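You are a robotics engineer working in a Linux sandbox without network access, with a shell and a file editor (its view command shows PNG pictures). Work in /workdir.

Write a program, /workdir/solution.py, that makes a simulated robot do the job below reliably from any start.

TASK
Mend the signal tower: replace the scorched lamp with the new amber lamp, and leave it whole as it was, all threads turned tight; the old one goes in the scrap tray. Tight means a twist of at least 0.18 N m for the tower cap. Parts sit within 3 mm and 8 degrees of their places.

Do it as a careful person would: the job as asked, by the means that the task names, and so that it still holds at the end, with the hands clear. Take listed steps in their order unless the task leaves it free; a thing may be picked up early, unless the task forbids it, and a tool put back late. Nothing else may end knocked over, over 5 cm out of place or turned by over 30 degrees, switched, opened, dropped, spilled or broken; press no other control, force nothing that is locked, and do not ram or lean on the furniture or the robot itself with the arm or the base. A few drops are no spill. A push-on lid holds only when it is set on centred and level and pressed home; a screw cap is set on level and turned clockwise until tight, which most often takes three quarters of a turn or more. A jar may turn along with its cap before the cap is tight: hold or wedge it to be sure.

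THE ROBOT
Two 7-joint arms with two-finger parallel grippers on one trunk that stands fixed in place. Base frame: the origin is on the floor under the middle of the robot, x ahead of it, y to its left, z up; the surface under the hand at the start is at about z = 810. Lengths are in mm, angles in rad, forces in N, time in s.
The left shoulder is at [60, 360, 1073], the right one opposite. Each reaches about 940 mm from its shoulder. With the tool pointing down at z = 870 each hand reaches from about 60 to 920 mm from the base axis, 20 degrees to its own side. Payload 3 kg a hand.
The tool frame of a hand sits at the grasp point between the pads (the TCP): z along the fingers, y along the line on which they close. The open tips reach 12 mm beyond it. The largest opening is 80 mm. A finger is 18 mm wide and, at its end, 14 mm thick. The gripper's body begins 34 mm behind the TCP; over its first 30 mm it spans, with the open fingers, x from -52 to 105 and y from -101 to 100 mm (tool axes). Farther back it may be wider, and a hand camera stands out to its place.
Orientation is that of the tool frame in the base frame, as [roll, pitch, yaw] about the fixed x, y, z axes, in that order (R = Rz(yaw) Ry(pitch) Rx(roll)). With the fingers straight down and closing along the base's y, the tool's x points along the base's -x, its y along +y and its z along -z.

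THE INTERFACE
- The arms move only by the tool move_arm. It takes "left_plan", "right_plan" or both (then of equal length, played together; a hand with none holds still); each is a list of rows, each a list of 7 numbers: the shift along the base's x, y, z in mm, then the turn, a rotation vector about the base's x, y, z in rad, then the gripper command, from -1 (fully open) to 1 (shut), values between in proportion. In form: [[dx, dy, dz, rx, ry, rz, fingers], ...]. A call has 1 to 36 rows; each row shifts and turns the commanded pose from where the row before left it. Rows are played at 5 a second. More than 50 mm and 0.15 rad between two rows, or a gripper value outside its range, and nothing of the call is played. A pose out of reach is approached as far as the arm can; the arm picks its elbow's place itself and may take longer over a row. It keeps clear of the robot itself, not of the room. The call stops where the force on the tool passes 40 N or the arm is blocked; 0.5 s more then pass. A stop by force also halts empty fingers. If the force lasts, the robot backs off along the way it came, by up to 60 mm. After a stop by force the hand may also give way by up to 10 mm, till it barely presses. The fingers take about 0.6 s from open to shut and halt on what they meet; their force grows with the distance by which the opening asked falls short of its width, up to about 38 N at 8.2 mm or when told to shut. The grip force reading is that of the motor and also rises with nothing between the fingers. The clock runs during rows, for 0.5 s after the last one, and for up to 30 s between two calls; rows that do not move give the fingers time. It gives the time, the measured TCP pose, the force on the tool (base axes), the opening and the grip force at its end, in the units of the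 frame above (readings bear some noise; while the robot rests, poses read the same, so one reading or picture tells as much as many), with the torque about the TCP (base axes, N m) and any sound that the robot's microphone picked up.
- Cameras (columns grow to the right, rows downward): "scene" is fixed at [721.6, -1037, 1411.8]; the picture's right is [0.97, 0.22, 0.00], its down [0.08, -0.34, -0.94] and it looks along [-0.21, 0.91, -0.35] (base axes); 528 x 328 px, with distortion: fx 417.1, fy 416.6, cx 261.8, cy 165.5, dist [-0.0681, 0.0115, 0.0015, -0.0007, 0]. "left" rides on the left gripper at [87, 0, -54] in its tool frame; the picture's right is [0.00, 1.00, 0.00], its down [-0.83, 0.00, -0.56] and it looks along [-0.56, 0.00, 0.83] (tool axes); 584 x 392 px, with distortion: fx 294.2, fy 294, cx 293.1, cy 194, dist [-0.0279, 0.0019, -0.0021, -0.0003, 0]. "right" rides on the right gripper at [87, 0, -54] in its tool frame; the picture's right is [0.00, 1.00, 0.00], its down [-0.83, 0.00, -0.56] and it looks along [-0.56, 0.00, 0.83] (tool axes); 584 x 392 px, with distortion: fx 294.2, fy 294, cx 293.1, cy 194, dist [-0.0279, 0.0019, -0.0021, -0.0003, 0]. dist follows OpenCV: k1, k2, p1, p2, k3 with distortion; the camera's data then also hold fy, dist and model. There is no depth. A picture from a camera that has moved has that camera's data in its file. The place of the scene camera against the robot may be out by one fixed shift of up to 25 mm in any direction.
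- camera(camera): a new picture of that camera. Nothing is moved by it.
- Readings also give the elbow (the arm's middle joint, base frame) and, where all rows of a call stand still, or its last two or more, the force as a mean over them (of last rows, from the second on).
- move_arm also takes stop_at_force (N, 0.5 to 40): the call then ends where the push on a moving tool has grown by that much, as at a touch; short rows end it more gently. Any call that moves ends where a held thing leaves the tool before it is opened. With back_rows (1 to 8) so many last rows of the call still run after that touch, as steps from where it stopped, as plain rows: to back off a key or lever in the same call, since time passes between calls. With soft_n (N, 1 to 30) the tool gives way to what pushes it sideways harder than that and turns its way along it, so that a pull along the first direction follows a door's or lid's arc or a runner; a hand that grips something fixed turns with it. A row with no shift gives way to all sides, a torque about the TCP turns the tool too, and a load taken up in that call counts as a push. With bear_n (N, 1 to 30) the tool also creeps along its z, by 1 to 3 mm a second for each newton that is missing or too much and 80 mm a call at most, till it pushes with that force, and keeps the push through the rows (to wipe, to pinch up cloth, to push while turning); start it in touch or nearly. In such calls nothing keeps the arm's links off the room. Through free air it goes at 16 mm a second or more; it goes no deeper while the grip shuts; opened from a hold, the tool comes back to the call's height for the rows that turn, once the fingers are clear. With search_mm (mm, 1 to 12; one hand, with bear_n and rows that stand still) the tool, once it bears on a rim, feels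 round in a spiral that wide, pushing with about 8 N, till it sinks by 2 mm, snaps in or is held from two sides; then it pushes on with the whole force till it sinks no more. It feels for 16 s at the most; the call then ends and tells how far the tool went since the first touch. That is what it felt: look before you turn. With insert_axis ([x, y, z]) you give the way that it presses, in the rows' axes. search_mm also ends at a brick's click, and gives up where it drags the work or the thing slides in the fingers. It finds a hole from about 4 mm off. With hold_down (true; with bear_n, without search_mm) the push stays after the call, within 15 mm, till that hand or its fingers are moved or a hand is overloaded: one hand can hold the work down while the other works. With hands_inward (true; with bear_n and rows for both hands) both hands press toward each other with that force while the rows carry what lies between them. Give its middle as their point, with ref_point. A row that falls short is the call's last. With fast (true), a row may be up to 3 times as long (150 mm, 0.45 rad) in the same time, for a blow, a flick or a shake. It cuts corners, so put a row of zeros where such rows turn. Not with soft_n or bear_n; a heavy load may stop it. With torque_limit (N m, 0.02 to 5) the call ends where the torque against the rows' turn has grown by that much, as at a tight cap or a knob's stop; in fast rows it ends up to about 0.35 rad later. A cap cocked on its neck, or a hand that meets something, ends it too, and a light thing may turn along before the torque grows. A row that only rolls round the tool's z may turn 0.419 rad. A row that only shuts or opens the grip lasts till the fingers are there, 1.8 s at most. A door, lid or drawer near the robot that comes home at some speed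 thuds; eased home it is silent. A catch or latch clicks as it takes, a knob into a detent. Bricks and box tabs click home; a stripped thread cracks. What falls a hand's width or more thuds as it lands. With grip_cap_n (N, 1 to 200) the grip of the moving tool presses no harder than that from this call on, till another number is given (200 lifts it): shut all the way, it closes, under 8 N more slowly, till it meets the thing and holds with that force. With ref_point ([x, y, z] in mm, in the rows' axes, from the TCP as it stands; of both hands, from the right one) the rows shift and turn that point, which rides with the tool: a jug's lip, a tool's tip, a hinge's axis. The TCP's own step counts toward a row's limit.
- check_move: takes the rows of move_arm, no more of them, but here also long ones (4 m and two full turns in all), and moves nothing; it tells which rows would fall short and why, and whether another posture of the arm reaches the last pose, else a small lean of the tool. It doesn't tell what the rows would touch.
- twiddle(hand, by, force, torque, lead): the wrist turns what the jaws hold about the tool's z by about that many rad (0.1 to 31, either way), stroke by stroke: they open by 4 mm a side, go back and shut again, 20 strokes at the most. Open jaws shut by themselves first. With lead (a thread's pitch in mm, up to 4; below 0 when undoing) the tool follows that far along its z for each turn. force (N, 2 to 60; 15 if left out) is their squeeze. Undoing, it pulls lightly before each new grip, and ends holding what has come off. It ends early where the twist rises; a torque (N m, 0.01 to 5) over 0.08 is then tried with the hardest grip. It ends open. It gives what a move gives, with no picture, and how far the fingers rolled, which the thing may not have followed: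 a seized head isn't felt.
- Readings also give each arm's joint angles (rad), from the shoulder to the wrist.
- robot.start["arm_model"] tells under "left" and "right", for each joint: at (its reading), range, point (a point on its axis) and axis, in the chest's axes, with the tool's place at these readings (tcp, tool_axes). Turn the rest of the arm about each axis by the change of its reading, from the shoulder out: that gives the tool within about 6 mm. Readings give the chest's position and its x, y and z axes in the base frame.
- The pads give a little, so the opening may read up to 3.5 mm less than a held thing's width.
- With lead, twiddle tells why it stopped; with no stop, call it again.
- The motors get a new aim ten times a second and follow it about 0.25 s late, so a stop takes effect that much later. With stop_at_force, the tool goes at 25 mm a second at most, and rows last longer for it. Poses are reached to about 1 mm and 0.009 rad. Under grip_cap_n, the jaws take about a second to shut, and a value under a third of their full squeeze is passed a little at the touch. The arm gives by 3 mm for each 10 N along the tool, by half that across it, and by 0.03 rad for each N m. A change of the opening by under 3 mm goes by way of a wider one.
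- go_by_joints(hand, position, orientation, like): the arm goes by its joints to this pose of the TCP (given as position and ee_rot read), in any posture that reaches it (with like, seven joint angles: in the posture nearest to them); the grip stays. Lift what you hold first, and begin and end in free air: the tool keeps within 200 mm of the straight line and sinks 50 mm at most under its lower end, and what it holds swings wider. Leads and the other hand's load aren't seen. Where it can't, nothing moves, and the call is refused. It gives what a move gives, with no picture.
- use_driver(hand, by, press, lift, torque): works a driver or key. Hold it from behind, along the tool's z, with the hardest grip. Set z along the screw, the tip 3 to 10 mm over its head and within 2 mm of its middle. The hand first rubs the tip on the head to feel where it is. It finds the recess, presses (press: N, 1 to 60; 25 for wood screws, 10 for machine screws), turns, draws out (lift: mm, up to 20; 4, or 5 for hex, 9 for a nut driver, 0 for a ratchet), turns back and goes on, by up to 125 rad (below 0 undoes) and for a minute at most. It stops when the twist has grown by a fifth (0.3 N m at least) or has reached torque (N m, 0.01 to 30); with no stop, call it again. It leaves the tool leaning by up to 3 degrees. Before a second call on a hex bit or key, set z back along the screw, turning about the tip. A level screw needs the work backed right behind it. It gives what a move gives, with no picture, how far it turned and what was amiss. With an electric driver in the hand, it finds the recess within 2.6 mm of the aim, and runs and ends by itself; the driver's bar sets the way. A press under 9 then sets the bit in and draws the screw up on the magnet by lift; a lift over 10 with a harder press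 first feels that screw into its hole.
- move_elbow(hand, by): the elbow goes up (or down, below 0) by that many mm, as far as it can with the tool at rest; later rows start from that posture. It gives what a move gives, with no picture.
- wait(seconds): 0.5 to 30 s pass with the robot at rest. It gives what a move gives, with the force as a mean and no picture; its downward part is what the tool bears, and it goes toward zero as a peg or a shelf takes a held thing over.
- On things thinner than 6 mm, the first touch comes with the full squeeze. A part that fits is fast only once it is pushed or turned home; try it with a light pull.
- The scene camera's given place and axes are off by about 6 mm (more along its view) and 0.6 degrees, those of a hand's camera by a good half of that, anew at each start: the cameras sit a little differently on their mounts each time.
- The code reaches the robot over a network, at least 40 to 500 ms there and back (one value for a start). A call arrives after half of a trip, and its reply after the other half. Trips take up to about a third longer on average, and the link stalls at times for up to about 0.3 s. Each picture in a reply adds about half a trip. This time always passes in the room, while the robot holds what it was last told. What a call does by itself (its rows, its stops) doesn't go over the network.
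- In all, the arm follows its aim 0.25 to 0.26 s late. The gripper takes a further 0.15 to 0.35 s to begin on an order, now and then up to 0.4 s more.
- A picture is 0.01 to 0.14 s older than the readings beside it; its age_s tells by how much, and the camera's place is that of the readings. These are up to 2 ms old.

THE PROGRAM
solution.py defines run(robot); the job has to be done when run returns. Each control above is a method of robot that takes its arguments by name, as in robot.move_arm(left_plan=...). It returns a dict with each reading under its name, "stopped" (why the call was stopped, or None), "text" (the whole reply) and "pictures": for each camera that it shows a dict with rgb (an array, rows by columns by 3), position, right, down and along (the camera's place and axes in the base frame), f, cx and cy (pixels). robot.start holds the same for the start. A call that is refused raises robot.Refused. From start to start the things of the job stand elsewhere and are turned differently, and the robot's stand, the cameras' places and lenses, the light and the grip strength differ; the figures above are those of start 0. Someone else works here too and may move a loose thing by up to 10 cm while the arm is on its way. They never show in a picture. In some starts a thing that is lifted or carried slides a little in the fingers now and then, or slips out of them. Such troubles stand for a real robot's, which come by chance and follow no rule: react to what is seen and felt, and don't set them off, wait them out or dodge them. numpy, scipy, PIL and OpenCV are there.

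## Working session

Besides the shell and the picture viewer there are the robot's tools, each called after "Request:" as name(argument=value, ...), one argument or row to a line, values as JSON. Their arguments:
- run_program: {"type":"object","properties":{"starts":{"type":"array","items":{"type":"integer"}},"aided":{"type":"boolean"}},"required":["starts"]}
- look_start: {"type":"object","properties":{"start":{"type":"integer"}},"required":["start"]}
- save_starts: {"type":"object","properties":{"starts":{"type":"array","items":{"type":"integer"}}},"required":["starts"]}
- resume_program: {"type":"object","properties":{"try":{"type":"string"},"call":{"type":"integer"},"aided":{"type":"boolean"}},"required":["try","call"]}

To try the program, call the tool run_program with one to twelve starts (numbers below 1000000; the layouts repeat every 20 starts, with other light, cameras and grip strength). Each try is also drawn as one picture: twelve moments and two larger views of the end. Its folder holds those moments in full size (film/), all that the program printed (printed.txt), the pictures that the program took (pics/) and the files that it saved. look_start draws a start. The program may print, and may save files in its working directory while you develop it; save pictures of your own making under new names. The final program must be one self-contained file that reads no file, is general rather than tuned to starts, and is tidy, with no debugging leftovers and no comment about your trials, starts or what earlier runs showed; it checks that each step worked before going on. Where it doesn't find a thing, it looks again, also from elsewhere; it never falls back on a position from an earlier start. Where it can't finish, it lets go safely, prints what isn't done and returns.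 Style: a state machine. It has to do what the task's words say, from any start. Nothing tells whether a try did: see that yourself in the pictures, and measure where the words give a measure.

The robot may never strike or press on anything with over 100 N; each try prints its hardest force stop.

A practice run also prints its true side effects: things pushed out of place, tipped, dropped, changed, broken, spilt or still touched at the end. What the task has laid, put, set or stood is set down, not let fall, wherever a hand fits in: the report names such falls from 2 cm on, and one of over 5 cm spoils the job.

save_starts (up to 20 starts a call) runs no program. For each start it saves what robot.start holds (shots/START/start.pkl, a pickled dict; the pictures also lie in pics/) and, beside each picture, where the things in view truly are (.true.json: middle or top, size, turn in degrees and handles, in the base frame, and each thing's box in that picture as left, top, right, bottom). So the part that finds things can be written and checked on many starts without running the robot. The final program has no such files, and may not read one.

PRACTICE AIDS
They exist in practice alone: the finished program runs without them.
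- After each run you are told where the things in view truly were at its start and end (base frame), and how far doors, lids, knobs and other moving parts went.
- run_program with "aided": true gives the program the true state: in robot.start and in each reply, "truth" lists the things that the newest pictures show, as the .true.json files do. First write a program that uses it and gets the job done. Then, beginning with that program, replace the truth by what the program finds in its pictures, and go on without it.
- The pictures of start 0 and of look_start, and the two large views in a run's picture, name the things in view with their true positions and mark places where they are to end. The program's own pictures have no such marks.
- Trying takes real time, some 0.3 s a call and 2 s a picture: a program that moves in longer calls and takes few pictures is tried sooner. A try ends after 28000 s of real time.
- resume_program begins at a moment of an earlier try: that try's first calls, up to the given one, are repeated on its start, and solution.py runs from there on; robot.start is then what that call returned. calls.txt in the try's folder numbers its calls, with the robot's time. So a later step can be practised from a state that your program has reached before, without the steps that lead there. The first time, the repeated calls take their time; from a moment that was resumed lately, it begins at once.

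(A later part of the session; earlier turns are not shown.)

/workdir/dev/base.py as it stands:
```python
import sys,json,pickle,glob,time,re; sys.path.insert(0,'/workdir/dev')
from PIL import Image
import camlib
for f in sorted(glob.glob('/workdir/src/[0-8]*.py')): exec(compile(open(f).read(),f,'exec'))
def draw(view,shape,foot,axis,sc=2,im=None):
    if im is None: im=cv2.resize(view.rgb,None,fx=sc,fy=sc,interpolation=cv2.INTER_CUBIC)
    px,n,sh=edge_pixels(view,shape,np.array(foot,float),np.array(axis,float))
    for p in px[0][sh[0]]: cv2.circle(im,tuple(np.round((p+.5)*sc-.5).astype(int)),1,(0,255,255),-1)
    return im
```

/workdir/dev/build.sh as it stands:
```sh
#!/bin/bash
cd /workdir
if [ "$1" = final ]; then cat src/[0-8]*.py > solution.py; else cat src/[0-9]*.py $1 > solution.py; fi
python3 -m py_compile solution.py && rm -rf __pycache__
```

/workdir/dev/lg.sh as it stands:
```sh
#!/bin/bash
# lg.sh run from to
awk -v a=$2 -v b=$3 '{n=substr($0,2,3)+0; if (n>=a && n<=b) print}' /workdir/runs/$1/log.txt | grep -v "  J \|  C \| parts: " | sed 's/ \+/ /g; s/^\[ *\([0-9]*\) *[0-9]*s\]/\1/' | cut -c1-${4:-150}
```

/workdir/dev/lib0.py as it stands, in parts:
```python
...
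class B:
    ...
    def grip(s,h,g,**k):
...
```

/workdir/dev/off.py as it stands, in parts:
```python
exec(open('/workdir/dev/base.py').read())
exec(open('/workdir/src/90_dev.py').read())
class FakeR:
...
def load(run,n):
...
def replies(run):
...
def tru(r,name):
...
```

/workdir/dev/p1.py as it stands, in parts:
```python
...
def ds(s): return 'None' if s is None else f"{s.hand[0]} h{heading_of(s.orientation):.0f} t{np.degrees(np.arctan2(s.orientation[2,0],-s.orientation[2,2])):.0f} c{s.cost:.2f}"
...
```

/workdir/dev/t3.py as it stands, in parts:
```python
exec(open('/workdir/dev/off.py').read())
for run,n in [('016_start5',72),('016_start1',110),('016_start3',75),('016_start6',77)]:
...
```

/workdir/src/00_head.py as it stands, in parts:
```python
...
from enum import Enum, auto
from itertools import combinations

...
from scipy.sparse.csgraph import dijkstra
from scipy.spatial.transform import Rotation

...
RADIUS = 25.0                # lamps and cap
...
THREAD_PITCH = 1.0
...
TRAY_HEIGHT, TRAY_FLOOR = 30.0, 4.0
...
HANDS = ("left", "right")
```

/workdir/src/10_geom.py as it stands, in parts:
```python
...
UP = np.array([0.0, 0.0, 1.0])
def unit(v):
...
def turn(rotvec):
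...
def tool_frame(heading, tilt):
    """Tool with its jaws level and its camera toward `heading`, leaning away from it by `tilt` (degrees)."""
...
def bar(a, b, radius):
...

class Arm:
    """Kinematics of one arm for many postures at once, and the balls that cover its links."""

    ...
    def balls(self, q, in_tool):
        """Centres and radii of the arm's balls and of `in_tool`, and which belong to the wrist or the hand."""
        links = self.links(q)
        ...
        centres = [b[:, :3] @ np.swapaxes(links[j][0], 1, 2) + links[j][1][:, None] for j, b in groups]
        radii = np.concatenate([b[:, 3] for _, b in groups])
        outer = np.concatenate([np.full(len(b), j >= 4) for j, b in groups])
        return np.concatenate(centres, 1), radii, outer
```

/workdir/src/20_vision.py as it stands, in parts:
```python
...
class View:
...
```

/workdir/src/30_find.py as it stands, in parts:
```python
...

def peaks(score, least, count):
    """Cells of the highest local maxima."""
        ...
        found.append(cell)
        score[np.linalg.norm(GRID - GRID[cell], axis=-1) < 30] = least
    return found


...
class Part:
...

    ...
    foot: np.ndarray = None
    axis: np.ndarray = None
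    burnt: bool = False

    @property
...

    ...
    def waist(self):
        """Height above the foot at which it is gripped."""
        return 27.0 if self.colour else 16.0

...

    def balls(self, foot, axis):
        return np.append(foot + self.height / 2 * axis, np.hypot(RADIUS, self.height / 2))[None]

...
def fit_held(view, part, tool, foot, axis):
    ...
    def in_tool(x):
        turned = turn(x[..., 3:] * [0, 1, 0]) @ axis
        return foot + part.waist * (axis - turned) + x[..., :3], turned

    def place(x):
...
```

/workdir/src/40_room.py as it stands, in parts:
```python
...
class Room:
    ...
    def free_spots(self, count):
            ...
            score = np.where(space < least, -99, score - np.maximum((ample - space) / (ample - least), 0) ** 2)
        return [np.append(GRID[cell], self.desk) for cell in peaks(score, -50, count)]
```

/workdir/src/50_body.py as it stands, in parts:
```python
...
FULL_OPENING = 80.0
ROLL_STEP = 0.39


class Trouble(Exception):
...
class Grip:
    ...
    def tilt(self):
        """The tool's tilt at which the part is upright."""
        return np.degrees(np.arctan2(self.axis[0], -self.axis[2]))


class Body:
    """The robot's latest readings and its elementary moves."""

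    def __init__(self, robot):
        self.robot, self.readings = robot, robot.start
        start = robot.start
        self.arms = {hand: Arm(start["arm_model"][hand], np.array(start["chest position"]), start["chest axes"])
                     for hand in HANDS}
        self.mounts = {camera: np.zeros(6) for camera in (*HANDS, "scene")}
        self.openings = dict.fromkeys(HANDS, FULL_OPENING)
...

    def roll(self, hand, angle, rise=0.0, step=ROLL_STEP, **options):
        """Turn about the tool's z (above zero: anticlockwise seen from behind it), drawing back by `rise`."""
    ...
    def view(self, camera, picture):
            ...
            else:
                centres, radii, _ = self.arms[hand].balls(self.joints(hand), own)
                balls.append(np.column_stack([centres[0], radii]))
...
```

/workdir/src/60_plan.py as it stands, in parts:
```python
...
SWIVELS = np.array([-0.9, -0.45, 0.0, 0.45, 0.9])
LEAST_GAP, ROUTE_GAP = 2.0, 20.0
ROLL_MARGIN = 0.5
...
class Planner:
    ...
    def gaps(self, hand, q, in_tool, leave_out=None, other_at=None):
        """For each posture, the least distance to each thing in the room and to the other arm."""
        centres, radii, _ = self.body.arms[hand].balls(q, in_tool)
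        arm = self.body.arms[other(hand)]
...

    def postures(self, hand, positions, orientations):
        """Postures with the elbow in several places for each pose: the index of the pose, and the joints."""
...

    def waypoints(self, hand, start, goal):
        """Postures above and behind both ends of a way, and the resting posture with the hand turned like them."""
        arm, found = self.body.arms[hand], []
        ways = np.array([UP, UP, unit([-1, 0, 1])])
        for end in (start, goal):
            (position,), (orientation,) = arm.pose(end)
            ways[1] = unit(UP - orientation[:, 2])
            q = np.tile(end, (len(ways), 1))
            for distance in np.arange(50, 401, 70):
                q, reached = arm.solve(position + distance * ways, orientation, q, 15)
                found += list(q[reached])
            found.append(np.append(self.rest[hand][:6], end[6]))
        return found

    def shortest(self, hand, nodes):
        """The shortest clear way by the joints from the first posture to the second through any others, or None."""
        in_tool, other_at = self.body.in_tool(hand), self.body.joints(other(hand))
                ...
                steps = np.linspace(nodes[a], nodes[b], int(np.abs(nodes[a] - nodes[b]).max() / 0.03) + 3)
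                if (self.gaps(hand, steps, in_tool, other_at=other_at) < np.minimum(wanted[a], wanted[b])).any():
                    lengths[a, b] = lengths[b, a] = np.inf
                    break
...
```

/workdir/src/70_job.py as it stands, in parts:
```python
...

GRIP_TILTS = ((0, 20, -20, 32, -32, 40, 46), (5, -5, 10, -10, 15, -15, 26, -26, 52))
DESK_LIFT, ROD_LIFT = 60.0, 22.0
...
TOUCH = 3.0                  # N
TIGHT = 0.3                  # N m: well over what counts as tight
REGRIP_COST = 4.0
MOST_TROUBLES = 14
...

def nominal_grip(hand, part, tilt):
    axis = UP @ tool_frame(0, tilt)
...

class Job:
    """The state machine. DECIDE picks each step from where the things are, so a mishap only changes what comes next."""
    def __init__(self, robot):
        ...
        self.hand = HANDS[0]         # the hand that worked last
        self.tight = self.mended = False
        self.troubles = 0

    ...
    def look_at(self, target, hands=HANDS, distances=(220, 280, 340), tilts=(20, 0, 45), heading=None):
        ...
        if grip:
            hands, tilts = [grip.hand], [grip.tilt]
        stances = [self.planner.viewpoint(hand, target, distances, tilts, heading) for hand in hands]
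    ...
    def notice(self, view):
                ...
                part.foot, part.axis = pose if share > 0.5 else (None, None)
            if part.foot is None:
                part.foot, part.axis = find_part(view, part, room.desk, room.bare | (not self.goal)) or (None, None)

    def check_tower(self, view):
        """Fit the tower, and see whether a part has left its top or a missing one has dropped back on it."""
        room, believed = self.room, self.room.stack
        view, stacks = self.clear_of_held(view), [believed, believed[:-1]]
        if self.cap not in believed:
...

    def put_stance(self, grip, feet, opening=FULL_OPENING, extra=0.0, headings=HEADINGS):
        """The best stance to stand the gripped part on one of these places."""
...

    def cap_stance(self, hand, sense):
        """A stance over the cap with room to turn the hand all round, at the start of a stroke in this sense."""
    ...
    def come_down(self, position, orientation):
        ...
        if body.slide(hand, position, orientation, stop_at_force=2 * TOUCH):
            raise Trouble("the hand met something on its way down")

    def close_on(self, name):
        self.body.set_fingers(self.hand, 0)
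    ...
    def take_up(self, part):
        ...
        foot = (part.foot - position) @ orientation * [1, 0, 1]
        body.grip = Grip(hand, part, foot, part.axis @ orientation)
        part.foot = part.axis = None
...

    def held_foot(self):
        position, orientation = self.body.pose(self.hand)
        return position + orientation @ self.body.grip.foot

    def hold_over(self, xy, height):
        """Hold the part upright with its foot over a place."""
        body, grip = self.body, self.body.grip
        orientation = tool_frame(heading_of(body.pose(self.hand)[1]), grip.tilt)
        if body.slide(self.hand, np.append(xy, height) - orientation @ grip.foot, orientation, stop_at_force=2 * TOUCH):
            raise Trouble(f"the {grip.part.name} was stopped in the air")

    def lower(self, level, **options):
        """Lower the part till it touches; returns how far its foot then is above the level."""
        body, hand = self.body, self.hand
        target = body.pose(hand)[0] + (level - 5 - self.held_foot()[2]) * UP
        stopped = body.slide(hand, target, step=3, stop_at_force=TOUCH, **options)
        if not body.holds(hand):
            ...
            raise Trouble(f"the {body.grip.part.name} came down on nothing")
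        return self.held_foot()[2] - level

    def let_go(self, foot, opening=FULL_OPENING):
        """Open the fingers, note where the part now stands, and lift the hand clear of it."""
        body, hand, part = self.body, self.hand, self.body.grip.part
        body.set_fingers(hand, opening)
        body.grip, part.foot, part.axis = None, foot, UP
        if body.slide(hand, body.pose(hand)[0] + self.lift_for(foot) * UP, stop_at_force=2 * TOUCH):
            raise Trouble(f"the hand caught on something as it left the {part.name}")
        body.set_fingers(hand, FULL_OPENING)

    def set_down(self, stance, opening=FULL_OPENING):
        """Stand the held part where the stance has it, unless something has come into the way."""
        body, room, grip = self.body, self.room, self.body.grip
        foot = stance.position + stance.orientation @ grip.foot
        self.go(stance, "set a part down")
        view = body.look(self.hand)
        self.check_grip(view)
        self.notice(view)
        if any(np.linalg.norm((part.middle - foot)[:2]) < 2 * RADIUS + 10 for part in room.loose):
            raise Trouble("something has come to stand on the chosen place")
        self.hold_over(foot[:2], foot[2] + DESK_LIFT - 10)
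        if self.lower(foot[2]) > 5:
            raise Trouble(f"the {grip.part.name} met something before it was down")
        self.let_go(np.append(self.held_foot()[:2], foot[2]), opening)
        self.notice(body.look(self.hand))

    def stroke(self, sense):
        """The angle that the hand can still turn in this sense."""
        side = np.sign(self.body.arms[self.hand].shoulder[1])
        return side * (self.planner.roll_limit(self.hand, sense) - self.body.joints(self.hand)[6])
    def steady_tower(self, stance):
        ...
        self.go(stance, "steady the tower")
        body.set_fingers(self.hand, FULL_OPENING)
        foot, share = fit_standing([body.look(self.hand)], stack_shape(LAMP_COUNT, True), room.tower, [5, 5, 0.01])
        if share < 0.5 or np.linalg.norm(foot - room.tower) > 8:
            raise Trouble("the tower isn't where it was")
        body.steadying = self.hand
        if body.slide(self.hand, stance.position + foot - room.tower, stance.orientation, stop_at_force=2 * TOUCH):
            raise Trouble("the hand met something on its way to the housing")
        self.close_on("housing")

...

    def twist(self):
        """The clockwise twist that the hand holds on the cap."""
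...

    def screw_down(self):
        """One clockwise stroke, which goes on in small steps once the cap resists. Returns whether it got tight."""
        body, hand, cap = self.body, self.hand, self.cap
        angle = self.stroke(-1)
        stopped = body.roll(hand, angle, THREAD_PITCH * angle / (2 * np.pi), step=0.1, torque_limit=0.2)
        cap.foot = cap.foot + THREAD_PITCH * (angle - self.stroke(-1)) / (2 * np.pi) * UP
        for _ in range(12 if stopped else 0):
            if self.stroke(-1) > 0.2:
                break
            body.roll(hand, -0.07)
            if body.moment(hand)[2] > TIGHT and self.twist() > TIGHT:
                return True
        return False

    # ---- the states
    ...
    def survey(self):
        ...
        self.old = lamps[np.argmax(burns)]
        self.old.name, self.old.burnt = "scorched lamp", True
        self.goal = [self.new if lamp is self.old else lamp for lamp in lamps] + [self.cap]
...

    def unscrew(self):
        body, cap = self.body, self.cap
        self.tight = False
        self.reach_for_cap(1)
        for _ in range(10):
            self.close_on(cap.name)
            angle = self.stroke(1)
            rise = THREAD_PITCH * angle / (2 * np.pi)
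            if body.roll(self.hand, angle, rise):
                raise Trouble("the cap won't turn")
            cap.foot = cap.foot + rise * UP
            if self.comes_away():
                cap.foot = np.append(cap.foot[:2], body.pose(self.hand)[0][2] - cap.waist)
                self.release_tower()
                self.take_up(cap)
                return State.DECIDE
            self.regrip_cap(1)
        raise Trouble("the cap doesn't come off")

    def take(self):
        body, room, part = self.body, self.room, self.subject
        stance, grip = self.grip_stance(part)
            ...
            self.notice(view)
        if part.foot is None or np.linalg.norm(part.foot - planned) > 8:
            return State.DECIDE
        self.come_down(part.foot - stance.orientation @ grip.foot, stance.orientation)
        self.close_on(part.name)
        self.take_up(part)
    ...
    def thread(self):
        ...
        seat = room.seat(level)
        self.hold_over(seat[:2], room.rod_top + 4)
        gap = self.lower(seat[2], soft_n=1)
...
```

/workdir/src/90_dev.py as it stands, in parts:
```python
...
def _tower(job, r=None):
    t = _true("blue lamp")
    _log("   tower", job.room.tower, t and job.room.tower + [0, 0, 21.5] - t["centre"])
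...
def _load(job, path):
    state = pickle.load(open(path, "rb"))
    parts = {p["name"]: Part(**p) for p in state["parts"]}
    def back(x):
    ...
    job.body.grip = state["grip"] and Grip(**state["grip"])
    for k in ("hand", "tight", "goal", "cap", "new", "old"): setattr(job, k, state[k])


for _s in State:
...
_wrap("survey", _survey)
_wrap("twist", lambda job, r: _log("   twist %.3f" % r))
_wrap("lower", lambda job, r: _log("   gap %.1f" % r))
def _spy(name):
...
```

```bash
cd /workdir; cat > dev/moved.py <<'EOF'
exec(open('/workdir/dev/off.py').read())
for run in sys.argv[1:]:
    q=replies(run); last=None; out=[]
    states={int(m.group(1)):m.group(2) for m in re.finditer(r'^\[ *(\d+) +\d+s\] ([A-Z]+)',open(f'/workdir/runs/{run}/log.txt').read(),re.M)}
    st=''
    for i in range(1,len(q)):
        st=states.get(i-1,st)
        t=tru(q[i][2],'signal tower base') or tru(q[i][2],'blue lamp')
        if not t: continue
        v=np.array([*t['centre'][:2],t['yaw']])
        if last is None: last=v
        if np.abs(v-last).max()>1.1:
            out.append(f"{i}{st[:3]}{(v-last).astype(int).tolist()}"); last=v
    print(run,' '.join(out))
EOF
python3 dev/moved.py 016_start1 016_start3 016_start5 016_start6; dev/lg.sh 016_start3 238 280 125
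```

```text
[0] 016_start1 38UNS[1, 2, 0] 43UNS[0, 1, -2] 67UNS[-2, 1, -1] 98UNS[-3, -1, 30] 105UNS[1, 2, -1] 119PAR[-1, -1, -4] 120PAR[0, 0, 4] 239TIG[0, 0, -3] 241TIG[0, 0, 3] 252TIG[0, 2, -1] 302LEA[-1, 0, -4]
[0] 016_start3 219TIG[-1, -2, -2] 262TIG[-1, 0, -2]
[0] 016_start5 
[0] 016_start6 61UNS[-1, 0, -2] 279TIG[-1, 0, -2]
238 M l 11 [ 0. -0. -0.2] r1.09 -> [627.6, 128.4, 1064.4] F [-2.9, -1.1, 0.8] Mz 0.12 w 49.4 torque=0.2 
239 M l 1 [0. 0. 0.] r0.00 -> [628.3, 129.1, 1064.5] F [-0.9, -0.1, 1.1] Mz 0.0 w 79.4 
240 M l 12 [0. 0. 0.] r4.66 -> [627.9, 129.0, 1064.2] F [0.2, 0.3, 0.7] Mz -0.02 w 79.4 
241 M l 1 [ 0.2 -0.9 -0.2] r0.00 -> [627.9, 128.7, 1064.5] F [0.5, -0.3, 0.0] Mz 0.01 w 79.4 
242 M l 1 [0. 0. 0.] r0.00 -> [628.2, 128.5, 1064.3] F [0.0, -0.2, -0.6] Mz -0.03 w 49.5 
243 M l 36 [ 0. -0. -0.6] r3.56 -> [628.3, 128.5, 1064.3] F [-0.1, -0.2, -0.1] Mz -0.26 w 49.5 torque=0.2 in row 3 (left hand
244 M l 1 [0. 0. 0.] r0.07 -> [628.3, 128.5, 1064.3] F [-0.1, -0.2, 0.0] Mz 0.2 w 49.5 
245 M l 1 [0. 0. 0.] r0.07 -> [628.3, 128.5, 1064.3] F [-0.8, 0.3, -0.4] Mz 0.33 w 49.5 
248 twist 0.253
249 M l 1 [0. 0. 0.] r0.07 -> [628.2, 128.5, 1064.3] F [-0.9, 0.9, 0.9] Mz 0.42 w 49.5 
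252 twist 0.197
253 M l 1 [0. 0. 0.] r0.07 -> [628.3, 128.5, 1064.3] F [-0.2, 0.7, 0.6] Mz 0.32 w 49.5 
256 twist 0.170
257 M l 1 [0. 0. 0.] r0.07 -> [629.1, 129.0, 1064.6] F [3.2, -0.9, -0.2] Mz 0.34 w 49.5 
260 twist 0.060
261 M l 1 [0. 0. 0.] r0.07 -> [628.5, 128.4, 1064.4] F [0.6, -0.2, 0.6] Mz 0.09 w 49.1 
262 M l 1 [0. 0. 0.] r0.07 -> [629.5, 128.8, 1064.6] F [4.0, -0.5, -0.3] Mz 0.47 w 48.9 
265 twist 0.257
266 M l 1 [0. 0. 0.] r0.07 -> [629.0, 128.5, 1064.6] F [3.8, -0.2, -0.9] Mz 0.49 w 49.4 
269 twist 0.290
270 M l 1 [0. 0. 0.] r0.07 -> [629.1, 128.3, 1064.5] F [0.6, -0.7, 1.3] Mz 0.51 w 49.4 
273 twist 0.337
274 M l 1 [0. 0. 0.] r0.00 -> [629.0, 128.3, 1064.6] F [-0.2, -1.4, 0.7] Mz 0.03 w 79.9 
275 M l 3 [ 0. 0. 60.] r0.00 -> [628.7, 128.2, 1123.6] F [0.1, 0.3, 0.2] Mz -0.03 w 79.9 stop_a=6.0 
276 M r 1 [0. 0. 0.] r0.00 -> [627.8, 128.4, 883.2] F [-0.3, -0.5, 0.0] Mz -0.02 w 79.9 
277 M r 4 [-78.3 44.4 0. ] r0.00 -> [550.4, 172.6, 882.6] F [-0.3, 0.5, -0.4] Mz -0.01 w 79.9 stop_a=6.0 
277 INSPECT 
277 go look from left h60 t65 cost 0.87
```

```bash
cd /workdir; python3 - <<'EOF'
def rep(a,b,n=1):
    global s
    assert s.count(a)>=1,(a,s.count(a))
    s=s.replace(a,b)
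p='src/10_geom.py'; s=open(p).read()
rep('''class Arm:
''','''ROUGH_HAND = np.vstack([bar((0, -75, -75), (0, 75, -75), 48), bar((0, -35, 0), (0, 35, 0), 38), (85, 0, -70, 35)])


class Arm:
''')
rep('''        """Centres and radii of the arm's balls and of `in_tool`, and which belong to the wrist or the hand."""''','''        """Centres and radii of the arm's balls and of those in `in_tool`."""''')
rep('''        radii = np.concatenate([b[:, 3] for _, b in groups])
        outer = np.concatenate([np.full(len(b), j >= 4) for j, b in groups])
        return np.concatenate(centres, 1), radii, outer
''','''        return np.concatenate(centres, 1), np.concatenate([b[:, 3] for _, b in groups])
''')
open(p,'w').write(s)
p='src/50_body.py'; s=open(p).read()
rep("centres, radii, _ = self.arms","centres, radii = self.arms")
rep('''    def roll(self''','''    def settle(self, hand, position, orientation):
        """Make up for the little by which a move misses its pose."""
        for _ in range(3):
            if np.linalg.norm((position - self.pose(hand)[0]) * [1, 1, 0.5]) > 0.9:
                self.slide(hand, position, orientation)

    def roll(self''')
open(p,'w').write(s)
p='src/60_plan.py'; s=open(p).read()
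a=s.index('        centres, radii, _ = self.body.arms[hand].balls'); b=s.index('    def postures')
s=s[:a]+'''        arm, other_arm = self.body.arms[hand], self.body.arms[other(hand)]
        (others,), sizes = other_arm.balls(self.parked(other(hand)) if other_at is None else other_at, ROUGH_HAND)
        centres, radii = arm.balls(q, ROUGH_HAND)
        apart = (cdist(centres.reshape(-1, 3), others) - sizes).min(1).reshape(-1, len(radii)) - radii
        return np.column_stack([self.room.gaps(*arm.balls(q, in_tool), leave_out), apart.min(1) - ARM_MARGIN])

'''+s[b:]
rep("LEAST_GAP, ROUTE_GAP = 2.0, 20.0","LEAST_GAP, ROUTE_GAP, ARM_MARGIN = 2.0, 20.0, 20.0")
a=s.index('    def waypoints'); b=s.index('    def shortest')
s=s[:a]+'''    def waypoints(self, hand, start, goal):
        """Postures above, behind and beside both ends of a way, and the resting posture with the hand turned like them."""
        arm, found = self.body.arms[hand], []
        for end in (start, goal):
            (position,), (orientation,) = arm.pose(end)
            q = np.tile(end, (5, 1))
            for distance in np.arange(50, 401, 70):
                aside = 1.5 * np.sign(arm.shoulder[1]) * max(distance - 120, 0)
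                shifts = [distance * UP, distance * unit(UP - orientation[:, 2]), distance * unit([-1, 0, 1]),
                          (-min(distance, 120), aside, 30), (-0.6 * distance, aside, 0.2 * distance)]
                q, reached = arm.solve(position + np.array(shifts), orientation, q, 15)
                found += list(q[reached])
            found.append(np.append(self.rest[hand][:6], end[6]))
        return found

'''+s[b:]
open(p,'w').write(s)
p='src/00_head.py'; s=open(p).read()
rep("from scipy.spatial.transform","from scipy.spatial.distance import cdist\nfrom scipy.spatial.transform")
open(p,'w').write(s)
EOF
cat > dev/t3.py <<'EOF'
exec(open('/workdir/dev/off.py').read())
for run in ['016_start5','016_start1','016_start3','016_start6']:
    for f in sorted(glob.glob(f'/workdir/runs/{run}/state*.pkl')):
        j=load(run,int(f[-7:-4])); P=j.planner; b=j.body
        for h in HANDS:
            if abs(b.pose(h)[0][2]-883)<6 and b.pose(h)[1][2,2]>-0.3:
                t=time.time()
                try: path=P.route(h,P.rest[h]); print(run,f[-7:-4],h,len(path),b.arms[h].pose(path)[0].round(0).tolist(),'%.1fs'%(time.time()-t))
                except Trouble as e: print(run,f[-7:-4],e,'%.1fs'%(time.time()-t))
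EOF
python3 dev/t3.py
```

```text
[0] 016_start5 072 left 4 [[582.0, 0.0, 889.0], [552.0, 0.0, 899.0], [384.0, 315.0, 955.0], [360.0, 414.0, 1273.0]] 6.6s
[0] 016_start5 273 right 4 [[563.0, 137.0, 881.0], [407.0, -73.0, 933.0], [288.0, -414.0, 1297.0], [360.0, -414.0, 1273.0]] 6.3s
[0] 016_start1 110 right 3 [[649.0, 78.0, 885.0], [529.0, -132.0, 915.0], [360.0, -414.0, 1273.0]] 1.6s
[0] 016_start1 296 right 3 [[644.0, 82.0, 884.0], [530.0, -23.0, 922.0], [360.0, -414.0, 1273.0]] 0.7s
[0] 016_start3 075 right 4 [[550.0, 175.0, 884.0], [430.0, -35.0, 914.0], [358.0, -370.0, 1372.0], [360.0, -414.0, 1273.0]] 11.4s
[0] 016_start3 277 right 4 [[550.0, 172.0, 883.0], [394.0, -38.0, 935.0], [358.0, -370.0, 1372.0], [360.0, -414.0, 1273.0]] 11.5s
[0] 016_start6 077 right 3 [[649.0, 75.0, 884.0], [493.0, -135.0, 936.0], [360.0, -414.0, 1273.0]] 1.7s
[0] 016_start6 294 right 3 [[647.0, 75.0, 885.0], [533.0, -30.0, 923.0], [360.0, -414.0, 1273.0]] 0.6s
```

```bash
cd /workdir; python3 - <<'EOF'
def rep(a,b,n=1):
    global s
    assert s.count(a)>=1,(a,s.count(a))
    s=s.replace(a,b)
p='src/60_plan.py'; s=open(p).read()
rep('''                if (self.gaps(hand, steps, in_tool, other_at=other_at) < np.minimum(wanted[a], wanted[b])).any():
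''','''                if any((self.gaps(hand, some, in_tool, other_at=other_at) < np.minimum(wanted[a], wanted[b])).any()
                       for some in (steps[1::8], steps)):
''')
open(p,'w').write(s)
p='src/70_job.py'; s=open(p).read()
rep('''            raise Trouble("the hand met something on its way down")
''','''            raise Trouble("the hand met something on its way down")
        body.settle(hand, position, orientation)
''')
rep('''        if body.slide(self.hand, stance.position + foot - room.tower, stance.orientation, stop_at_force=2 * TOUCH):
            raise Trouble("the hand met something on its way to the housing")
''','''        pose = stance.position + foot - room.tower, stance.orientation
        if body.slide(self.hand, *pose, stop_at_force=2 * TOUCH):
            raise Trouble("the hand met something on its way to the housing")
        body.settle(self.hand, *pose)
''')
rep('''        if body.slide(self.hand, np.append(xy, height) - orientation @ grip.foot, orientation, stop_at_force=2 * TOUCH):
            raise Trouble(f"the {grip.part.name} was stopped in the air")
''','''        position = np.append(xy, height) - orientation @ grip.foot
        if body.slide(self.hand, position, orientation, stop_at_force=2 * TOUCH):
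            raise Trouble(f"the {grip.part.name} was stopped in the air")
        body.settle(self.hand, position, orientation)
''')
rep("self.hold_over(seat[:2], room.rod_top + 4)","self.hold_over(seat[:2], room.rod_top + 5)")
a=s.index('    def twist'); b=s.index('    def screw_down')
s=s[:a]+s[b:]
rep('''        for _ in range(12 if stopped else 0):
            if self.stroke(-1) > 0.2:
                break
            body.roll(hand, -0.07)
            if body.moment(hand)[2] > TIGHT and self.twist() > TIGHT:
                return True
        return False
''','''        twists = [0]
        while stopped and len(twists) < 12 and self.stroke(-1) < 0.2:
            body.roll(hand, -0.07)
            twists.append(body.moment(hand)[2])
            if min(twists[-2:]) > TIGHT:
                return True
        return False
''')
a=s.index('    def unscrew'); b=s.index('    def take(self)')
s=s[:a]+'''    def unscrew(self):
        """Turn the cap anticlockwise, stroke by stroke, till a light pull brings it away."""
        body, cap = self.body, self.cap
        self.tight = False
        self.reach_for_cap(1)
        for _ in range(10):
            self.close_on(cap.name)
            free = not self.screwed and self.comes_away()
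            if not free:
                self.turn_cap(1, torque_limit=STUCK)
                free = self.comes_away()
            if free:
                self.screwed = False
                cap.foot = np.append(cap.foot[:2], body.pose(self.hand)[0][2] - cap.waist)
                self.release_tower()
                self.take_up(cap)
                return State.DECIDE
            self.regrip_cap(1)
        raise Trouble("the cap doesn't come off")

'''+s[b:]
rep('''    def screw_down(self):
        """One clockwise stroke, which goes on in small steps once the cap resists. Returns whether it got tight."""
        body, hand, cap = self.body, self.hand, self.cap
        angle = self.stroke(-1)
        stopped = body.roll(hand, angle, THREAD_PITCH * angle / (2 * np.pi), step=0.1, torque_limit=0.2)
        cap.foot = cap.foot + THREAD_PITCH * (angle - self.stroke(-1)) / (2 * np.pi) * UP
''','''    def turn_cap(self, sense, **options):
        """One stroke, following the thread; returns why it was stopped, or None."""
        angle, lead = self.stroke(sense), THREAD_PITCH / (2 * np.pi)
        stopped = self.body.roll(self.hand, angle, lead * angle, **options)
        self.cap.foot = self.cap.foot + lead * (angle - self.stroke(sense)) * UP
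        return stopped

    def screw_down(self):
        """One clockwise stroke, which goes on in small steps once the cap resists. Returns whether it got tight."""
        body, hand = self.body, self.hand
        self.screwed = True
        stopped = self.turn_cap(-1, step=0.1, torque_limit=0.2)
''')
rep('''        self.tight = self.mended = False
''','''        self.screwed = True          # whether the cap is on its thread
        self.tight = self.mended = False
''')
rep('''TIGHT = 0.3                  # N m: well over what counts as tight
''','''TIGHT, STUCK = 0.3, 0.55     # N m: well over what counts as tight, and more than that takes to undo
''')
open(p,'w').write(s)
p='src/90_dev.py'; s=open(p).read()
rep('''_wrap("twist", lambda job, r: _log("   twist %.3f" % r))
''','')
rep('''    for k in ("hand", "tight", "goal", "cap", "new", "old"): setattr(job, k, state[k])
''','''    for k in ("hand", "tight", "goal", "cap", "new", "old"): setattr(job, k, state[k])
    job.screwed = state["extra"].get("screwed", False)
''')
open(p,'w').write(s)
EOF
python3 dev/t3.py | cut -c1-30,100-; ls runs/016_start5/state*; dev/lg.sh 016_start5 99 150 | grep -v " M "; cat dev/e7.py
```

```text
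[0] 016_start5 072 left 4 [[58 414.0, 1273.0]] 3.5s
[0] 016_start5 273 right 4 [[5[360.0, -414.0, 1273.0]] 3.1s
[0] 016_start1 110 right 3 [[60.9s
[0] 016_start1 296 right 3 [[6.4s
[0] 016_start3 075 right 4 [[5[360.0, -414.0, 1273.0]] 5.6s
[0] 016_start3 277 right 4 [[5[360.0, -414.0, 1273.0]] 6.6s
[0] 016_start6 077 right 3 [[61.1s
[0] 016_start6 294 right 3 [[6.5s
runs/016_start5/state025.pkl
runs/016_start5/state072.pkl
runs/016_start5/state081.pkl
runs/016_start5/state091.pkl
runs/016_start5/state099.pkl
runs/016_start5/state109.pkl
runs/016_start5/state117.pkl
runs/016_start5/state132.pkl
runs/016_start5/state139.pkl
runs/016_start5/state150.pkl
runs/016_start5/state162.pkl
runs/016_start5/state170.pkl
runs/016_start5/state183.pkl
runs/016_start5/state191.pkl
runs/016_start5/state206.pkl
runs/016_start5/state273.pkl
runs/016_start5/state279.pkl
99 PARK 
99 go set a part down right h-100 t-0 cost 0.21
103 grip [ 1. 0. 27.8] tilt 0.0 err [0.3 0.2 1.1] tilt 0.3/0 held:0.85
105 gap 0.6
109 TAKE scorched lamp
109 go take the scorched lamp right h30 t40 cost 0.65
113 tower [630.5 79.7 895.9] [ 0.5 -0.3 0.4] standing:0.83 standing:0.23
117 SCRAP 
117 go look from right h-20 t40 cost 0.92
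121 go set a part down right h170 t40 cost 0.75
125 grip [-19.2 0. 19.9] tilt 41.7 err [1.1 0.1 1.5] tilt 1.8/1 held:0.88
127 gap 2.0
132 TAKE new lamp
132 go take the new lamp left h-15 t10 cost 1.70
139 TAKE new lamp
139 go take the new lamp right h110 t32 cost 1.59
150 THREAD 
150 go look from right h120 t32 cost 0.83

def _experiment(job):
    job.find(); job.survey(); job.decide()
```

```bash
cd /workdir; python3 - <<'EOF'
def rep(a,b,n=1):
    global s
    assert s.count(a)>=1,(a,s.count(a))
    s=s.replace(a,b)
p='src/30_find.py'; s=open(p).read()
rep('''    axis: np.ndarray = None
    burnt: bool = False
''','''    axis: np.ndarray = None
''')
rep('''        """Height above the foot at which it is gripped."""''','''        """Height at which it is gripped when it stands."""''')
rep('''    def balls(self, foot, axis):
''','''    def rise(self, axis):
        """Height of its middle above what it rests on."""
        steep = np.minimum(np.abs(axis[..., 2:]), 1)
        return steep * self.height / 2 + np.sqrt(1 - steep * steep) * RADIUS

    def foot_over(self, place, axis):
        """Its foot when it rests on a place with its axis so."""
        return place + self.rise(axis) * UP - self.height / 2 * axis

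    def balls(self, foot, axis):
''')
rep('''        turned = turn(x[..., 3:] * [0, 1, 0]) @ axis
        return foot + part.waist * (axis - turned) + x[..., :3], turned
''','''        pivot = turn(x[..., 3:] * [0, 1, 0])
        return pivot @ foot + x[..., :3], pivot @ axis
''')
open(p,'w').write(s)

p='src/50_body.py'; s=open(p).read()
rep('''ROLL_STEP = 0.39
''','''ROLL_STEP = 0.39
DESK_TILTS = (-33.0, 52.0)   # so far the hand can lean either way with its fingers at the desk
''')
rep('''        return np.degrees(np.arctan2(self.axis[0], -self.axis[2]))
''','''        return np.degrees(np.arctan2(self.axis[0], -self.axis[2]))

    @property
    def quarters(self):
        """Quarter turns by which the part is still short of upright when it is set down from this grip."""
        return np.ceil(max(DESK_TILTS[0] - self.tilt, self.tilt - DESK_TILTS[1], 10) / 90 - 10 / 90)

    @property
    def resting_tilt(self):
        """The tool's tilt at which the part is set down."""
        return np.clip(self.tilt - 90 * np.sign(self.tilt) * self.quarters, *DESK_TILTS)
''')
open(p,'w').write(s)

p='src/70_job.py'; s=open(p).read()
rep("self.old.name, self.old.burnt = \"scorched lamp\", True","self.old.name = \"scorched lamp\"")
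a=s.index('def nominal_grip'); b=s.index('class Job')
s=s[:a]+'''def ways_to_hold(part, tilt, headings):
    """Foot and axis in the tool frame, and the headings that give them: a part that isn't vertical allows only two."""
    centre = part.middle + (part.waist - part.height / 2) * abs(part.axis[2]) * UP
    along = np.degrees(np.arctan2(part.axis[1], part.axis[0]))
    for group in [headings] if abs(part.axis[2]) > 0.99 else [[along], [along + 180]]:
        orientation = tool_frame(group[0], tilt)
        yield (part.foot - centre) @ orientation, part.axis @ orientation, group


'''+s[b:]
rep("hands, tilts = [grip.hand], [grip.tilt]","hands, tilts = [grip.hand], [grip.resting_tilt]")
a=s.index('    def put_stance'); b=s.index('    def cap_stance')
s=s[:a]+'''    def put_stance(self, grip, places, tilt, opening=FULL_OPENING, extra=0.0, headings=HEADINGS):
        """The best stance of this tilt in which the gripped part rests on one of these places."""
        index, heading = (a.ravel() for a in np.meshgrid(np.arange(len(places)), headings))
        orientations = tool_frame(heading, tilt)
        feet = grip.part.foot_over(np.array(places)[index], orientations @ grip.axis)
        return self.planner.stance(grip.hand, feet - orientations @ grip.foot, orientations,
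                                   self.lift_for(places[0]) * UP, hand_balls(opening), grip.part,
                                   np.broadcast_to(extra, len(places))[index])

    def seat_stance(self, grip):
        return self.put_stance(grip, [self.room.seat(self.goal.index(grip.part))], grip.tilt)

    def tray_stance(self, grip):
        foot, axis = self.room.tray
        shifts = np.array([(0, 0), (-14, 0), (14, 0), (0, -10), (0, 10)])
        places = foot + TRAY_FLOOR * UP + shifts @ [axis, np.cross(UP, axis)]
        return self.put_stance(grip, places, grip.resting_tilt, NARROW_OPENING, np.abs(shifts).sum(1) / 60)

    def spot_stance(self, grip):
        stances = []
        for spot in self.room.free_spots(12):
            stances.append(self.put_stance(grip, [spot], grip.resting_tilt))
            if stances[-1] and stances[-1].cost < 1 + 0.3 * len(stances):
                break
        return cheapest(stances)

    def onward_cost(self, grip):
        """How well a part that is held so can be brought to where it has to go."""
        if grip.part is self.old:
            stance = self.tray_stance(grip)
        else:
            stance = self.spot_stance(grip) if self.room.on_rod(grip.part) else self.seat_stance(grip)
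        return stance.cost if stance else REGRIP_COST * (1 + grip.quarters)

    def opening_for(self, part):
        return NARROW_OPENING if self.room.in_tray(part) else FULL_OPENING

    def grip_stance(self, part):
        """The stance and grip with which to take a part; in a tight place the search is a finer one."""
        place, best = part.middle - part.rise(part.axis) * UP, (np.inf, None, None)
        for tilts, fineness in zip(GRIP_TILTS, (HEADINGS, np.arange(-180, 180, 5.0))):
            options = []
            for hand, tilt in product(HANDS, tilts):
                for foot, axis, headings in ways_to_hold(part, tilt, fineness):
                    grip = Grip(hand, part, foot, axis)
                    options.append((self.put_stance(grip, [place], tilt, self.opening_for(part), 0, headings), grip))
            for stance, grip in sorted(filter(all, options), key=lambda option: option[0].cost):
                cost = stance.cost + 0.15 * (grip.hand != self.hand)
                cost += self.onward_cost(grip) if cost < best[0] else 0
                if cost < best[0]:
                    best = (cost, stance, grip)
            if best[1] and best[1].cost < 1.5 and not best[2].quarters:
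                break
        return best[1:]

'''+s[b:]
rep('''    def hold_over(self, xy, height):
        """Hold the part upright with its foot over a place."""
        body, grip = self.body, self.body.grip
        orientation = tool_frame(heading_of(body.pose(self.hand)[1]), grip.tilt)
        position = np.append(xy, height) - orientation @ grip.foot
''','''    def hold_over(self, place, tilt):
        """Hold the part as if it rested on a place in the air."""
        body, grip = self.body, self.body.grip
        orientation = tool_frame(heading_of(body.pose(self.hand)[1]), tilt)
        position = grip.part.foot_over(place, orientation @ grip.axis) - orientation @ grip.foot
''')
rep('''    def held_foot(self):
        position, orientation = self.body.pose(self.hand)
        return position + orientation @ self.body.grip.foot

''','')
rep('''        """Lower the part till it touches; returns how far its foot then is above the level."""
        body, hand = self.body, self.hand
        target = body.pose(hand)[0] + (level - 5 - self.held_foot()[2]) * UP
''','''        """Lower the part till it touches; returns how far it then is above the level."""
        body, hand = self.body, self.hand
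        target = body.pose(hand)[0] + (level - 5 - body.grip.place(*body.pose(hand))[2]) * UP
''')
rep("        return self.held_foot()[2] - level","        return body.grip.place(*body.pose(hand))[2] - level")
rep('''    def let_go(self, foot, opening=FULL_OPENING):
        """Open the fingers, note where the part now stands, and lift the hand clear of it."""
        body, hand, part = self.body, self.hand, self.body.grip.part
        body.set_fingers(hand, opening)
        body.grip, part.foot, part.axis = None, foot, UP
        if body.slide(hand, body.pose(hand)[0] + self.lift_for(foot) * UP, stop_at_force=2 * TOUCH):
''','''    def let_go(self, place, opening=FULL_OPENING):
        """Open the fingers, note that the part now rests on the place, and lift the hand clear of it."""
        body, hand, part = self.body, self.hand, self.body.grip.part
        axis = body.pose(hand)[1] @ body.grip.axis
        part.axis = unit(axis * (UP if abs(axis[2]) > 0.7 else 1 - UP))
        body.set_fingers(hand, opening)
        body.grip, part.foot = None, part.foot_over(place, part.axis)
        if body.slide(hand, body.pose(hand)[0] + self.lift_for(place) * UP, stop_at_force=2 * TOUCH):
''')
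a=s.index('    def set_down'); b=s.index('    def stroke')
s=s[:a]+'''    def set_down(self, stance, opening=FULL_OPENING):
        """Set the held part down where the stance has it, unless something has come into the way."""
        body, room, grip = self.body, self.room, self.body.grip
        place, tray = grip.place(stance.position, stance.orientation), room.tray
        self.go(stance, "set a part down")
        view = body.look(self.hand)
        self.check_grip(view)
        self.notice(view)
        if any(np.linalg.norm((part.middle - place)[:2]) < 2 * RADIUS + 10 for part in room.loose):
            raise Trouble("something has come to stand on the chosen place")
        if tray and not (room.tray and np.linalg.norm(room.tray[0] - tray[0]) < 8):
            raise Trouble("the tray has been moved")
        self.hold_over(place + (DESK_LIFT - 10) * UP, grip.resting_tilt)
        if self.lower(place[2]) > 5:
            raise Trouble(f"the {grip.part.name} met something before it was down")
        self.let_go(np.append(grip.place(*body.pose(self.hand))[:2], place[2]), opening)
        self.notice(body.look(self.hand))

'''+s[b:]
rep("self.hold_over(seat[:2], room.rod_top + 5)","self.hold_over(np.append(seat[:2], room.rod_top + 5), grip.tilt)")
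rep('''        body.set_fingers(self.hand, FULL_OPENING)
        planned, view = part.foot, body.look(self.hand)
''','''        body.set_fingers(self.hand, self.opening_for(part))
        view = body.look(self.hand)
''')
rep('''        if part.foot is None or np.linalg.norm(part.foot - planned) > 8:
            return State.DECIDE
        self.come_down(part.foot - stance.orientation @ grip.foot, stance.orientation)
''','''        if part.foot is None:
            return State.DECIDE
        position = part.foot - stance.orientation @ grip.foot
        if np.linalg.norm(position - stance.position) > 8 or part.axis @ stance.orientation @ grip.axis < 0.98:
            return State.DECIDE
        self.come_down(position, stance.orientation)
''')
rep("body.grip = Grip(hand, part, foot, part.axis @ orientation)","body.grip = Grip(hand, part, foot, unit(part.axis @ orientation * [1, 0, 1]))")
rep("GRIP_TILTS = ((0, 20, -20, 32, -32, 40, 46), (5, -5, 10, -10, 15, -15, 26, -26, 52))","GRIP_TILTS = ((0, 20, -20, 32, -32, 40, 46), (5, -5, 10, -10, 15, -15, 26, -29, 50, 55))")
open(p,'w').write(s)

p='src/50_body.py'; s=open(p).read()
rep('''        return np.clip(self.tilt - 90 * np.sign(self.tilt) * self.quarters, *DESK_TILTS)
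''','''        return np.clip(self.tilt - 90 * np.sign(self.tilt) * self.quarters, *DESK_TILTS)

    def place(self, position, orientation):
        """The point on which the part would rest with the tool in this pose."""
        axis = orientation @ self.axis
        return position + orientation @ self.foot - self.part.foot_over(0, axis)
''')
open(p,'w').write(s)
p='src/00_head.py'; s=open(p).read()
rep("import combinations","import combinations, product")
open(p,'w').write(s)
p='src/90_dev.py'; s=open(p).read()
rep('''parts = {p["name"]: Part(**p) for p in state["parts"]}''','''parts = {p["name"]: Part(**{k: v for k, v in p.items() if k in Part.__dataclass_fields__}) for p in state["parts"]}''')
open(p,'w').write(s)
EOF
cat > dev/t3.py <<'EOF'
exec(open('/workdir/dev/p1.py').read())
for t in (0,52,58,62,63,90,145,152,153,180,-33,-43,-44,-130,-133,-134):
    g=Grip('left',Part('c'),np.zeros(3),UP@tool_frame(0,t)); _print(t,g.quarters,round(g.resting_tilt),end='; ')
j=load('016_start5',183); r=j.room; print([(p.name,p.foot) for p in r.parts])
j=load('016_start5',162); r=j.room
for part in (j.goal[3],j.cap):
    place=part.foot.copy()
    for ax in (UP,-UP,unit([1,0,0]),unit([0,1,0]),unit([-1,0,0]),unit([0,-1,0])):
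        part.axis=ax; part.foot=part.foot_over(place,ax); t=time.time(); st,g=j.grip_stance(part)
        print(part.name,ax,ds(st),g and ('%.0f %d'%(g.tilt,g.quarters), ds(j.seat_stance(g)),ds(j.spot_stance(g))),'%.0fs'%(time.time()-t))
    part.axis=UP; part.foot=place
EOF
python3 dev/t3.py
```

```text
0 0.0 0; 52 0.0 52; 58 0.0 52; 62 0.0 52; 63 1.0 -27; 90 1.0 0; 145 1.0 52; 152 1.0 52; 153 2.0 -27; 180 2.0 0; -33 0.0 -33; -43 0.0 -33; -44 1.0 46; -130 1.0 -33; -133 1.0 -33; -134 2.0 46; [0] [('blue lamp', array([631. ,  79.8, 895.9])), ('green lamp', array([631. ,  79.8, 933.9])), ('scorched lamp', array([ 651.5, -151.5,  814. ])), ('red lamp', array([ 631. ,   79.8, 1009.9])), ('cap', array([536.4, 217.7, 810.9])), ('new lamp', array([631. ,  79.8, 971.9]))]
[0] red lamp [0. 0. 1.] r h-180 t0 c0.25 ('0 0', 'r h150 t0 c0.50', 'None') 12s
[0] red lamp [-0. -0. -1.] r h115 t50 c0.41 ('-130 1', 'None', 'r h-130 t-33 c0.84') 22s
[0] red lamp [1. 0. 0.] r h180 t15 c0.31 ('-75 1', 'r h-60 t-75 c0.42', 'None') 13s
[0] red lamp [0. 1. 0.] r h-90 t15 c0.41 ('-75 1', 'r h-60 t-75 c0.42', 'None') 13s
[0] red lamp [-1.  0.  0.] r h180 t-15 c0.35 ('75 1', 'r h120 t75 c0.36', 'None') 16s
[0] red lamp [ 0. -1.  0.] r h-90 t-15 c0.38 ('75 1', 'r h120 t75 c0.36', 'None') 14s
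[0] cap [0. 0. 1.] r h160 t0 c0.67 ('0 0', 'r h150 t0 c0.11', 'None') 8s
[0] cap [-0. -0. -1.] r h-170 t-29 c0.80 ('151 1', 'None', 'r h40 t52 c0.98') 25s
[0] cap [1. 0. 0.] r h0 t-5 c0.41 ('85 1', 'r h120 t85 c0.33', 'None') 14s
[0] cap [0. 1. 0.] r h-90 t5 c0.38 ('-85 1', 'r h-60 t-85 c0.41', 'None') 12s
[0] cap [-1.  0.  0.] r h180 t-20 c0.33 ('70 1', 'r h120 t70 c0.21', 'r h-160 t-20 c1.86') 11s
[0] cap [ 0. -1.  0.] r h-90 t-15 c0.35 ('75 1', 'r h120 t75 c0.24', 'None') 9s
```

```bash
cd /workdir; cat > dev/t3.py <<'EOF'
exec(open('/workdir/dev/p1.py').read())
j=load('016_start5',162); r=j.room; part=j.goal[3]
print(r.tower,[(p.name,p.foot) for p in r.loose])
def trial():
  for spot in r.free_spots(12):
    out=[]
    for h in HANDS:
        for t in (0,46):
            f,a,H=next(ways_to_hold(P0,t,HEADINGS)); out.append(ds(j.put_stance(Grip(h,part,f,a),[spot],t)))
    print((spot-r.tower)[:2].round(),out)
P0=copy.copy(part)
trial(); part.foot=None; print(); trial()
EOF
python3 dev/t3.py
```

```text
[0] [631.1  79.  895.9] [('scorched lamp', array([ 651.5, -151.5,  814. ])), ('red lamp', array([512. , -24.6, 810.9])), ('cap', array([536.4, 217.7, 810.9]))]
[0] [ 41. 225.] ['l h170 t0 c0.23', 'l h50 t46 c0.48', 'None', 'r h40 t46 c1.33']
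[0] [ 45. 193.] ['l h160 t0 c0.24', 'l h40 t46 c0.62', 'None', 'r h40 t46 c0.75']
[0] [ 49. 161.] ['l h-160 t0 c0.26', 'l h-50 t46 c0.63', 'None', 'r h0 t46 c0.92']
[0] [ 29. 253.] ['l h140 t0 c0.24', 'l h60 t46 c0.45', 'None', 'None']
[0] [ 61. 249.] ['l h140 t0 c0.24', 'l h50 t46 c0.49', 'None', 'None']
[0] [  1. 265.] ['l h-120 t0 c0.25', 'l h110 t46 c0.38', 'None', 'r h50 t46 c1.76']
[0] [  9. 229.] ['l h170 t0 c0.23', 'l h60 t46 c0.49', 'None', 'r h40 t46 c0.66']
[0] [ 69. 213.] ['l h170 t0 c0.24', 'l h40 t46 c0.52', 'None', 'None']
[0] [ 61. 133.] ['l h-160 t0 c0.34', 'l h-60 t46 c0.57', 'None', 'r h-10 t46 c1.78']
[0] [ 49. 277.] ['l h-130 t0 c0.27', 'l h60 t46 c0.45', 'None', 'None']
[0] [-31. 269.] ['l h-120 t0 c0.25', 'l h120 t46 c0.37', 'None', 'r h50 t46 c0.72']
[0] [ 81. 273.] ['l h140 t0 c0.29', 'l h40 t46 c0.56', 'None', 'None']
[0]
[0] [-119. -103.] ['l h-180 t0 c0.25', 'l h110 t46 c0.35', 'r h-180 t0 c0.25', 'r h120 t46 c0.41']
[0] [-127.  -71.] ['l h-180 t0 c0.25', 'l h90 t46 c0.33', 'r h170 t0 c0.25', 'r h-40 t46 c0.45']
[0] [ 41. 225.] ['l h170 t0 c0.23', 'l h50 t46 c0.48', 'None', 'r h40 t46 c1.33']
[0] [ 45. 193.] ['l h160 t0 c0.24', 'l h40 t46 c0.62', 'None', 'r h40 t46 c0.75']
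[0] [ 49. 161.] ['l h-160 t0 c0.26', 'l h-50 t46 c0.63', 'None', 'r h0 t46 c0.92']
[0] [-123. -135.] ['l h110 t0 c0.25', 'l h50 t46 c0.40', 'r h170 t0 c0.25', 'r h130 t46 c0.39']
[0] [ 29. 253.] ['l h140 t0 c0.24', 'l h60 t46 c0.45', 'None', 'None']
[0] [ 61. 249.] ['l h140 t0 c0.24', 'l h50 t46 c0.49', 'None', 'None']
[0] [  1. 265.] ['l h-120 t0 c0.25', 'l h110 t46 c0.38', 'None', 'r h50 t46 c1.76']
[0] [  9. 229.] ['l h170 t0 c0.23', 'l h60 t46 c0.49', 'None', 'r h40 t46 c0.66']
[0] [-131.  -39.] ['l h170 t0 c0.25', 'l h70 t46 c0.36', 'r h160 t0 c0.24', 'r h-40 t46 c0.44']
[0] [-123. -167.] ['l h130 t0 c0.25', 'l h40 t46 c0.40', 'r h150 t0 c0.25', 'r h-90 t46 c0.40']
```

View /workdir/runs/016_start5/map.png

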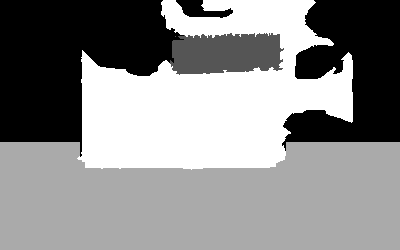

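```bash
cd /workdir; python3 - <<'EOF'
def rep(a,b,n=1):
    global s
    assert s.count(a)>=1,(a,s.count(a))
    s=s.replace(a,b)
p='src/30_find.py'; s=open(p).read()
rep("def peaks(score, least, count):","def peaks(score, least, count, apart=30):")
rep("axis=-1) < 30] = least","axis=-1) < apart] = least")
open(p,'w').write(s)
p='src/40_room.py'; s=open(p).read()
rep("peaks(score, -50, count)]","peaks(score, -50, count, 60)]")
open(p,'w').write(s)
EOF
cat > dev/e8.py <<'EOF'

RESUME = ("016_start5", 109)
def _experiment(job):
    body, room = job.body, job.room
    Job.notice = lambda self, view: None
    def shots(part, label):
        for k, (d, t, h) in enumerate(((240, 0, 180), (260, 45, 20), (420, 20, 90))):
            job.look_at(part.middle, distances=(d, d + 50), tilts=(t, 20), heading=h)
            _log("SHOT", label, _true(part.name), part.middle, part.axis)
    def turn_over(part, label, pick):
        place = part.middle - part.rise(part.axis) * UP
        options = []
        for hand in HANDS:
            for foot, axis, headings in ways_to_hold(part, 54, HEADINGS):
                g = Grip(hand, part, foot, axis)
                s = job.put_stance(g, [place], 54, headings=headings)
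                if s and pick(g):
                    options.append((s.cost, s, g))
        _, s, g = min(options, key=lambda o: o[0])
        job.go(s, "take"); body.set_fingers(job.hand, 80)
        t = _true(part.name)
        body.look(job.hand)
        shift = (np.array(_true(part.name)["centre"]) - part.middle) * [1, 1, 0]
        _log("shift", shift)
        part.foot = part.foot + shift
        job.come_down(s.position + shift, s.orientation); job.close_on(part.name); job.take_up(part)
        Grip.resting_tilt = property(lambda s: -33.0)
        job.set_down(job.spot_stance(body.grip))
        shots(part, label)
    for part in (job.goal[3], job.cap):
        turn_over(part, part.name + " lying", lambda g: True)
        turn_over(part, part.name + " inverted", lambda g: g.tilt > 100)
EOF
dev/build.sh dev/e8.py
```

```text
(no output)
```

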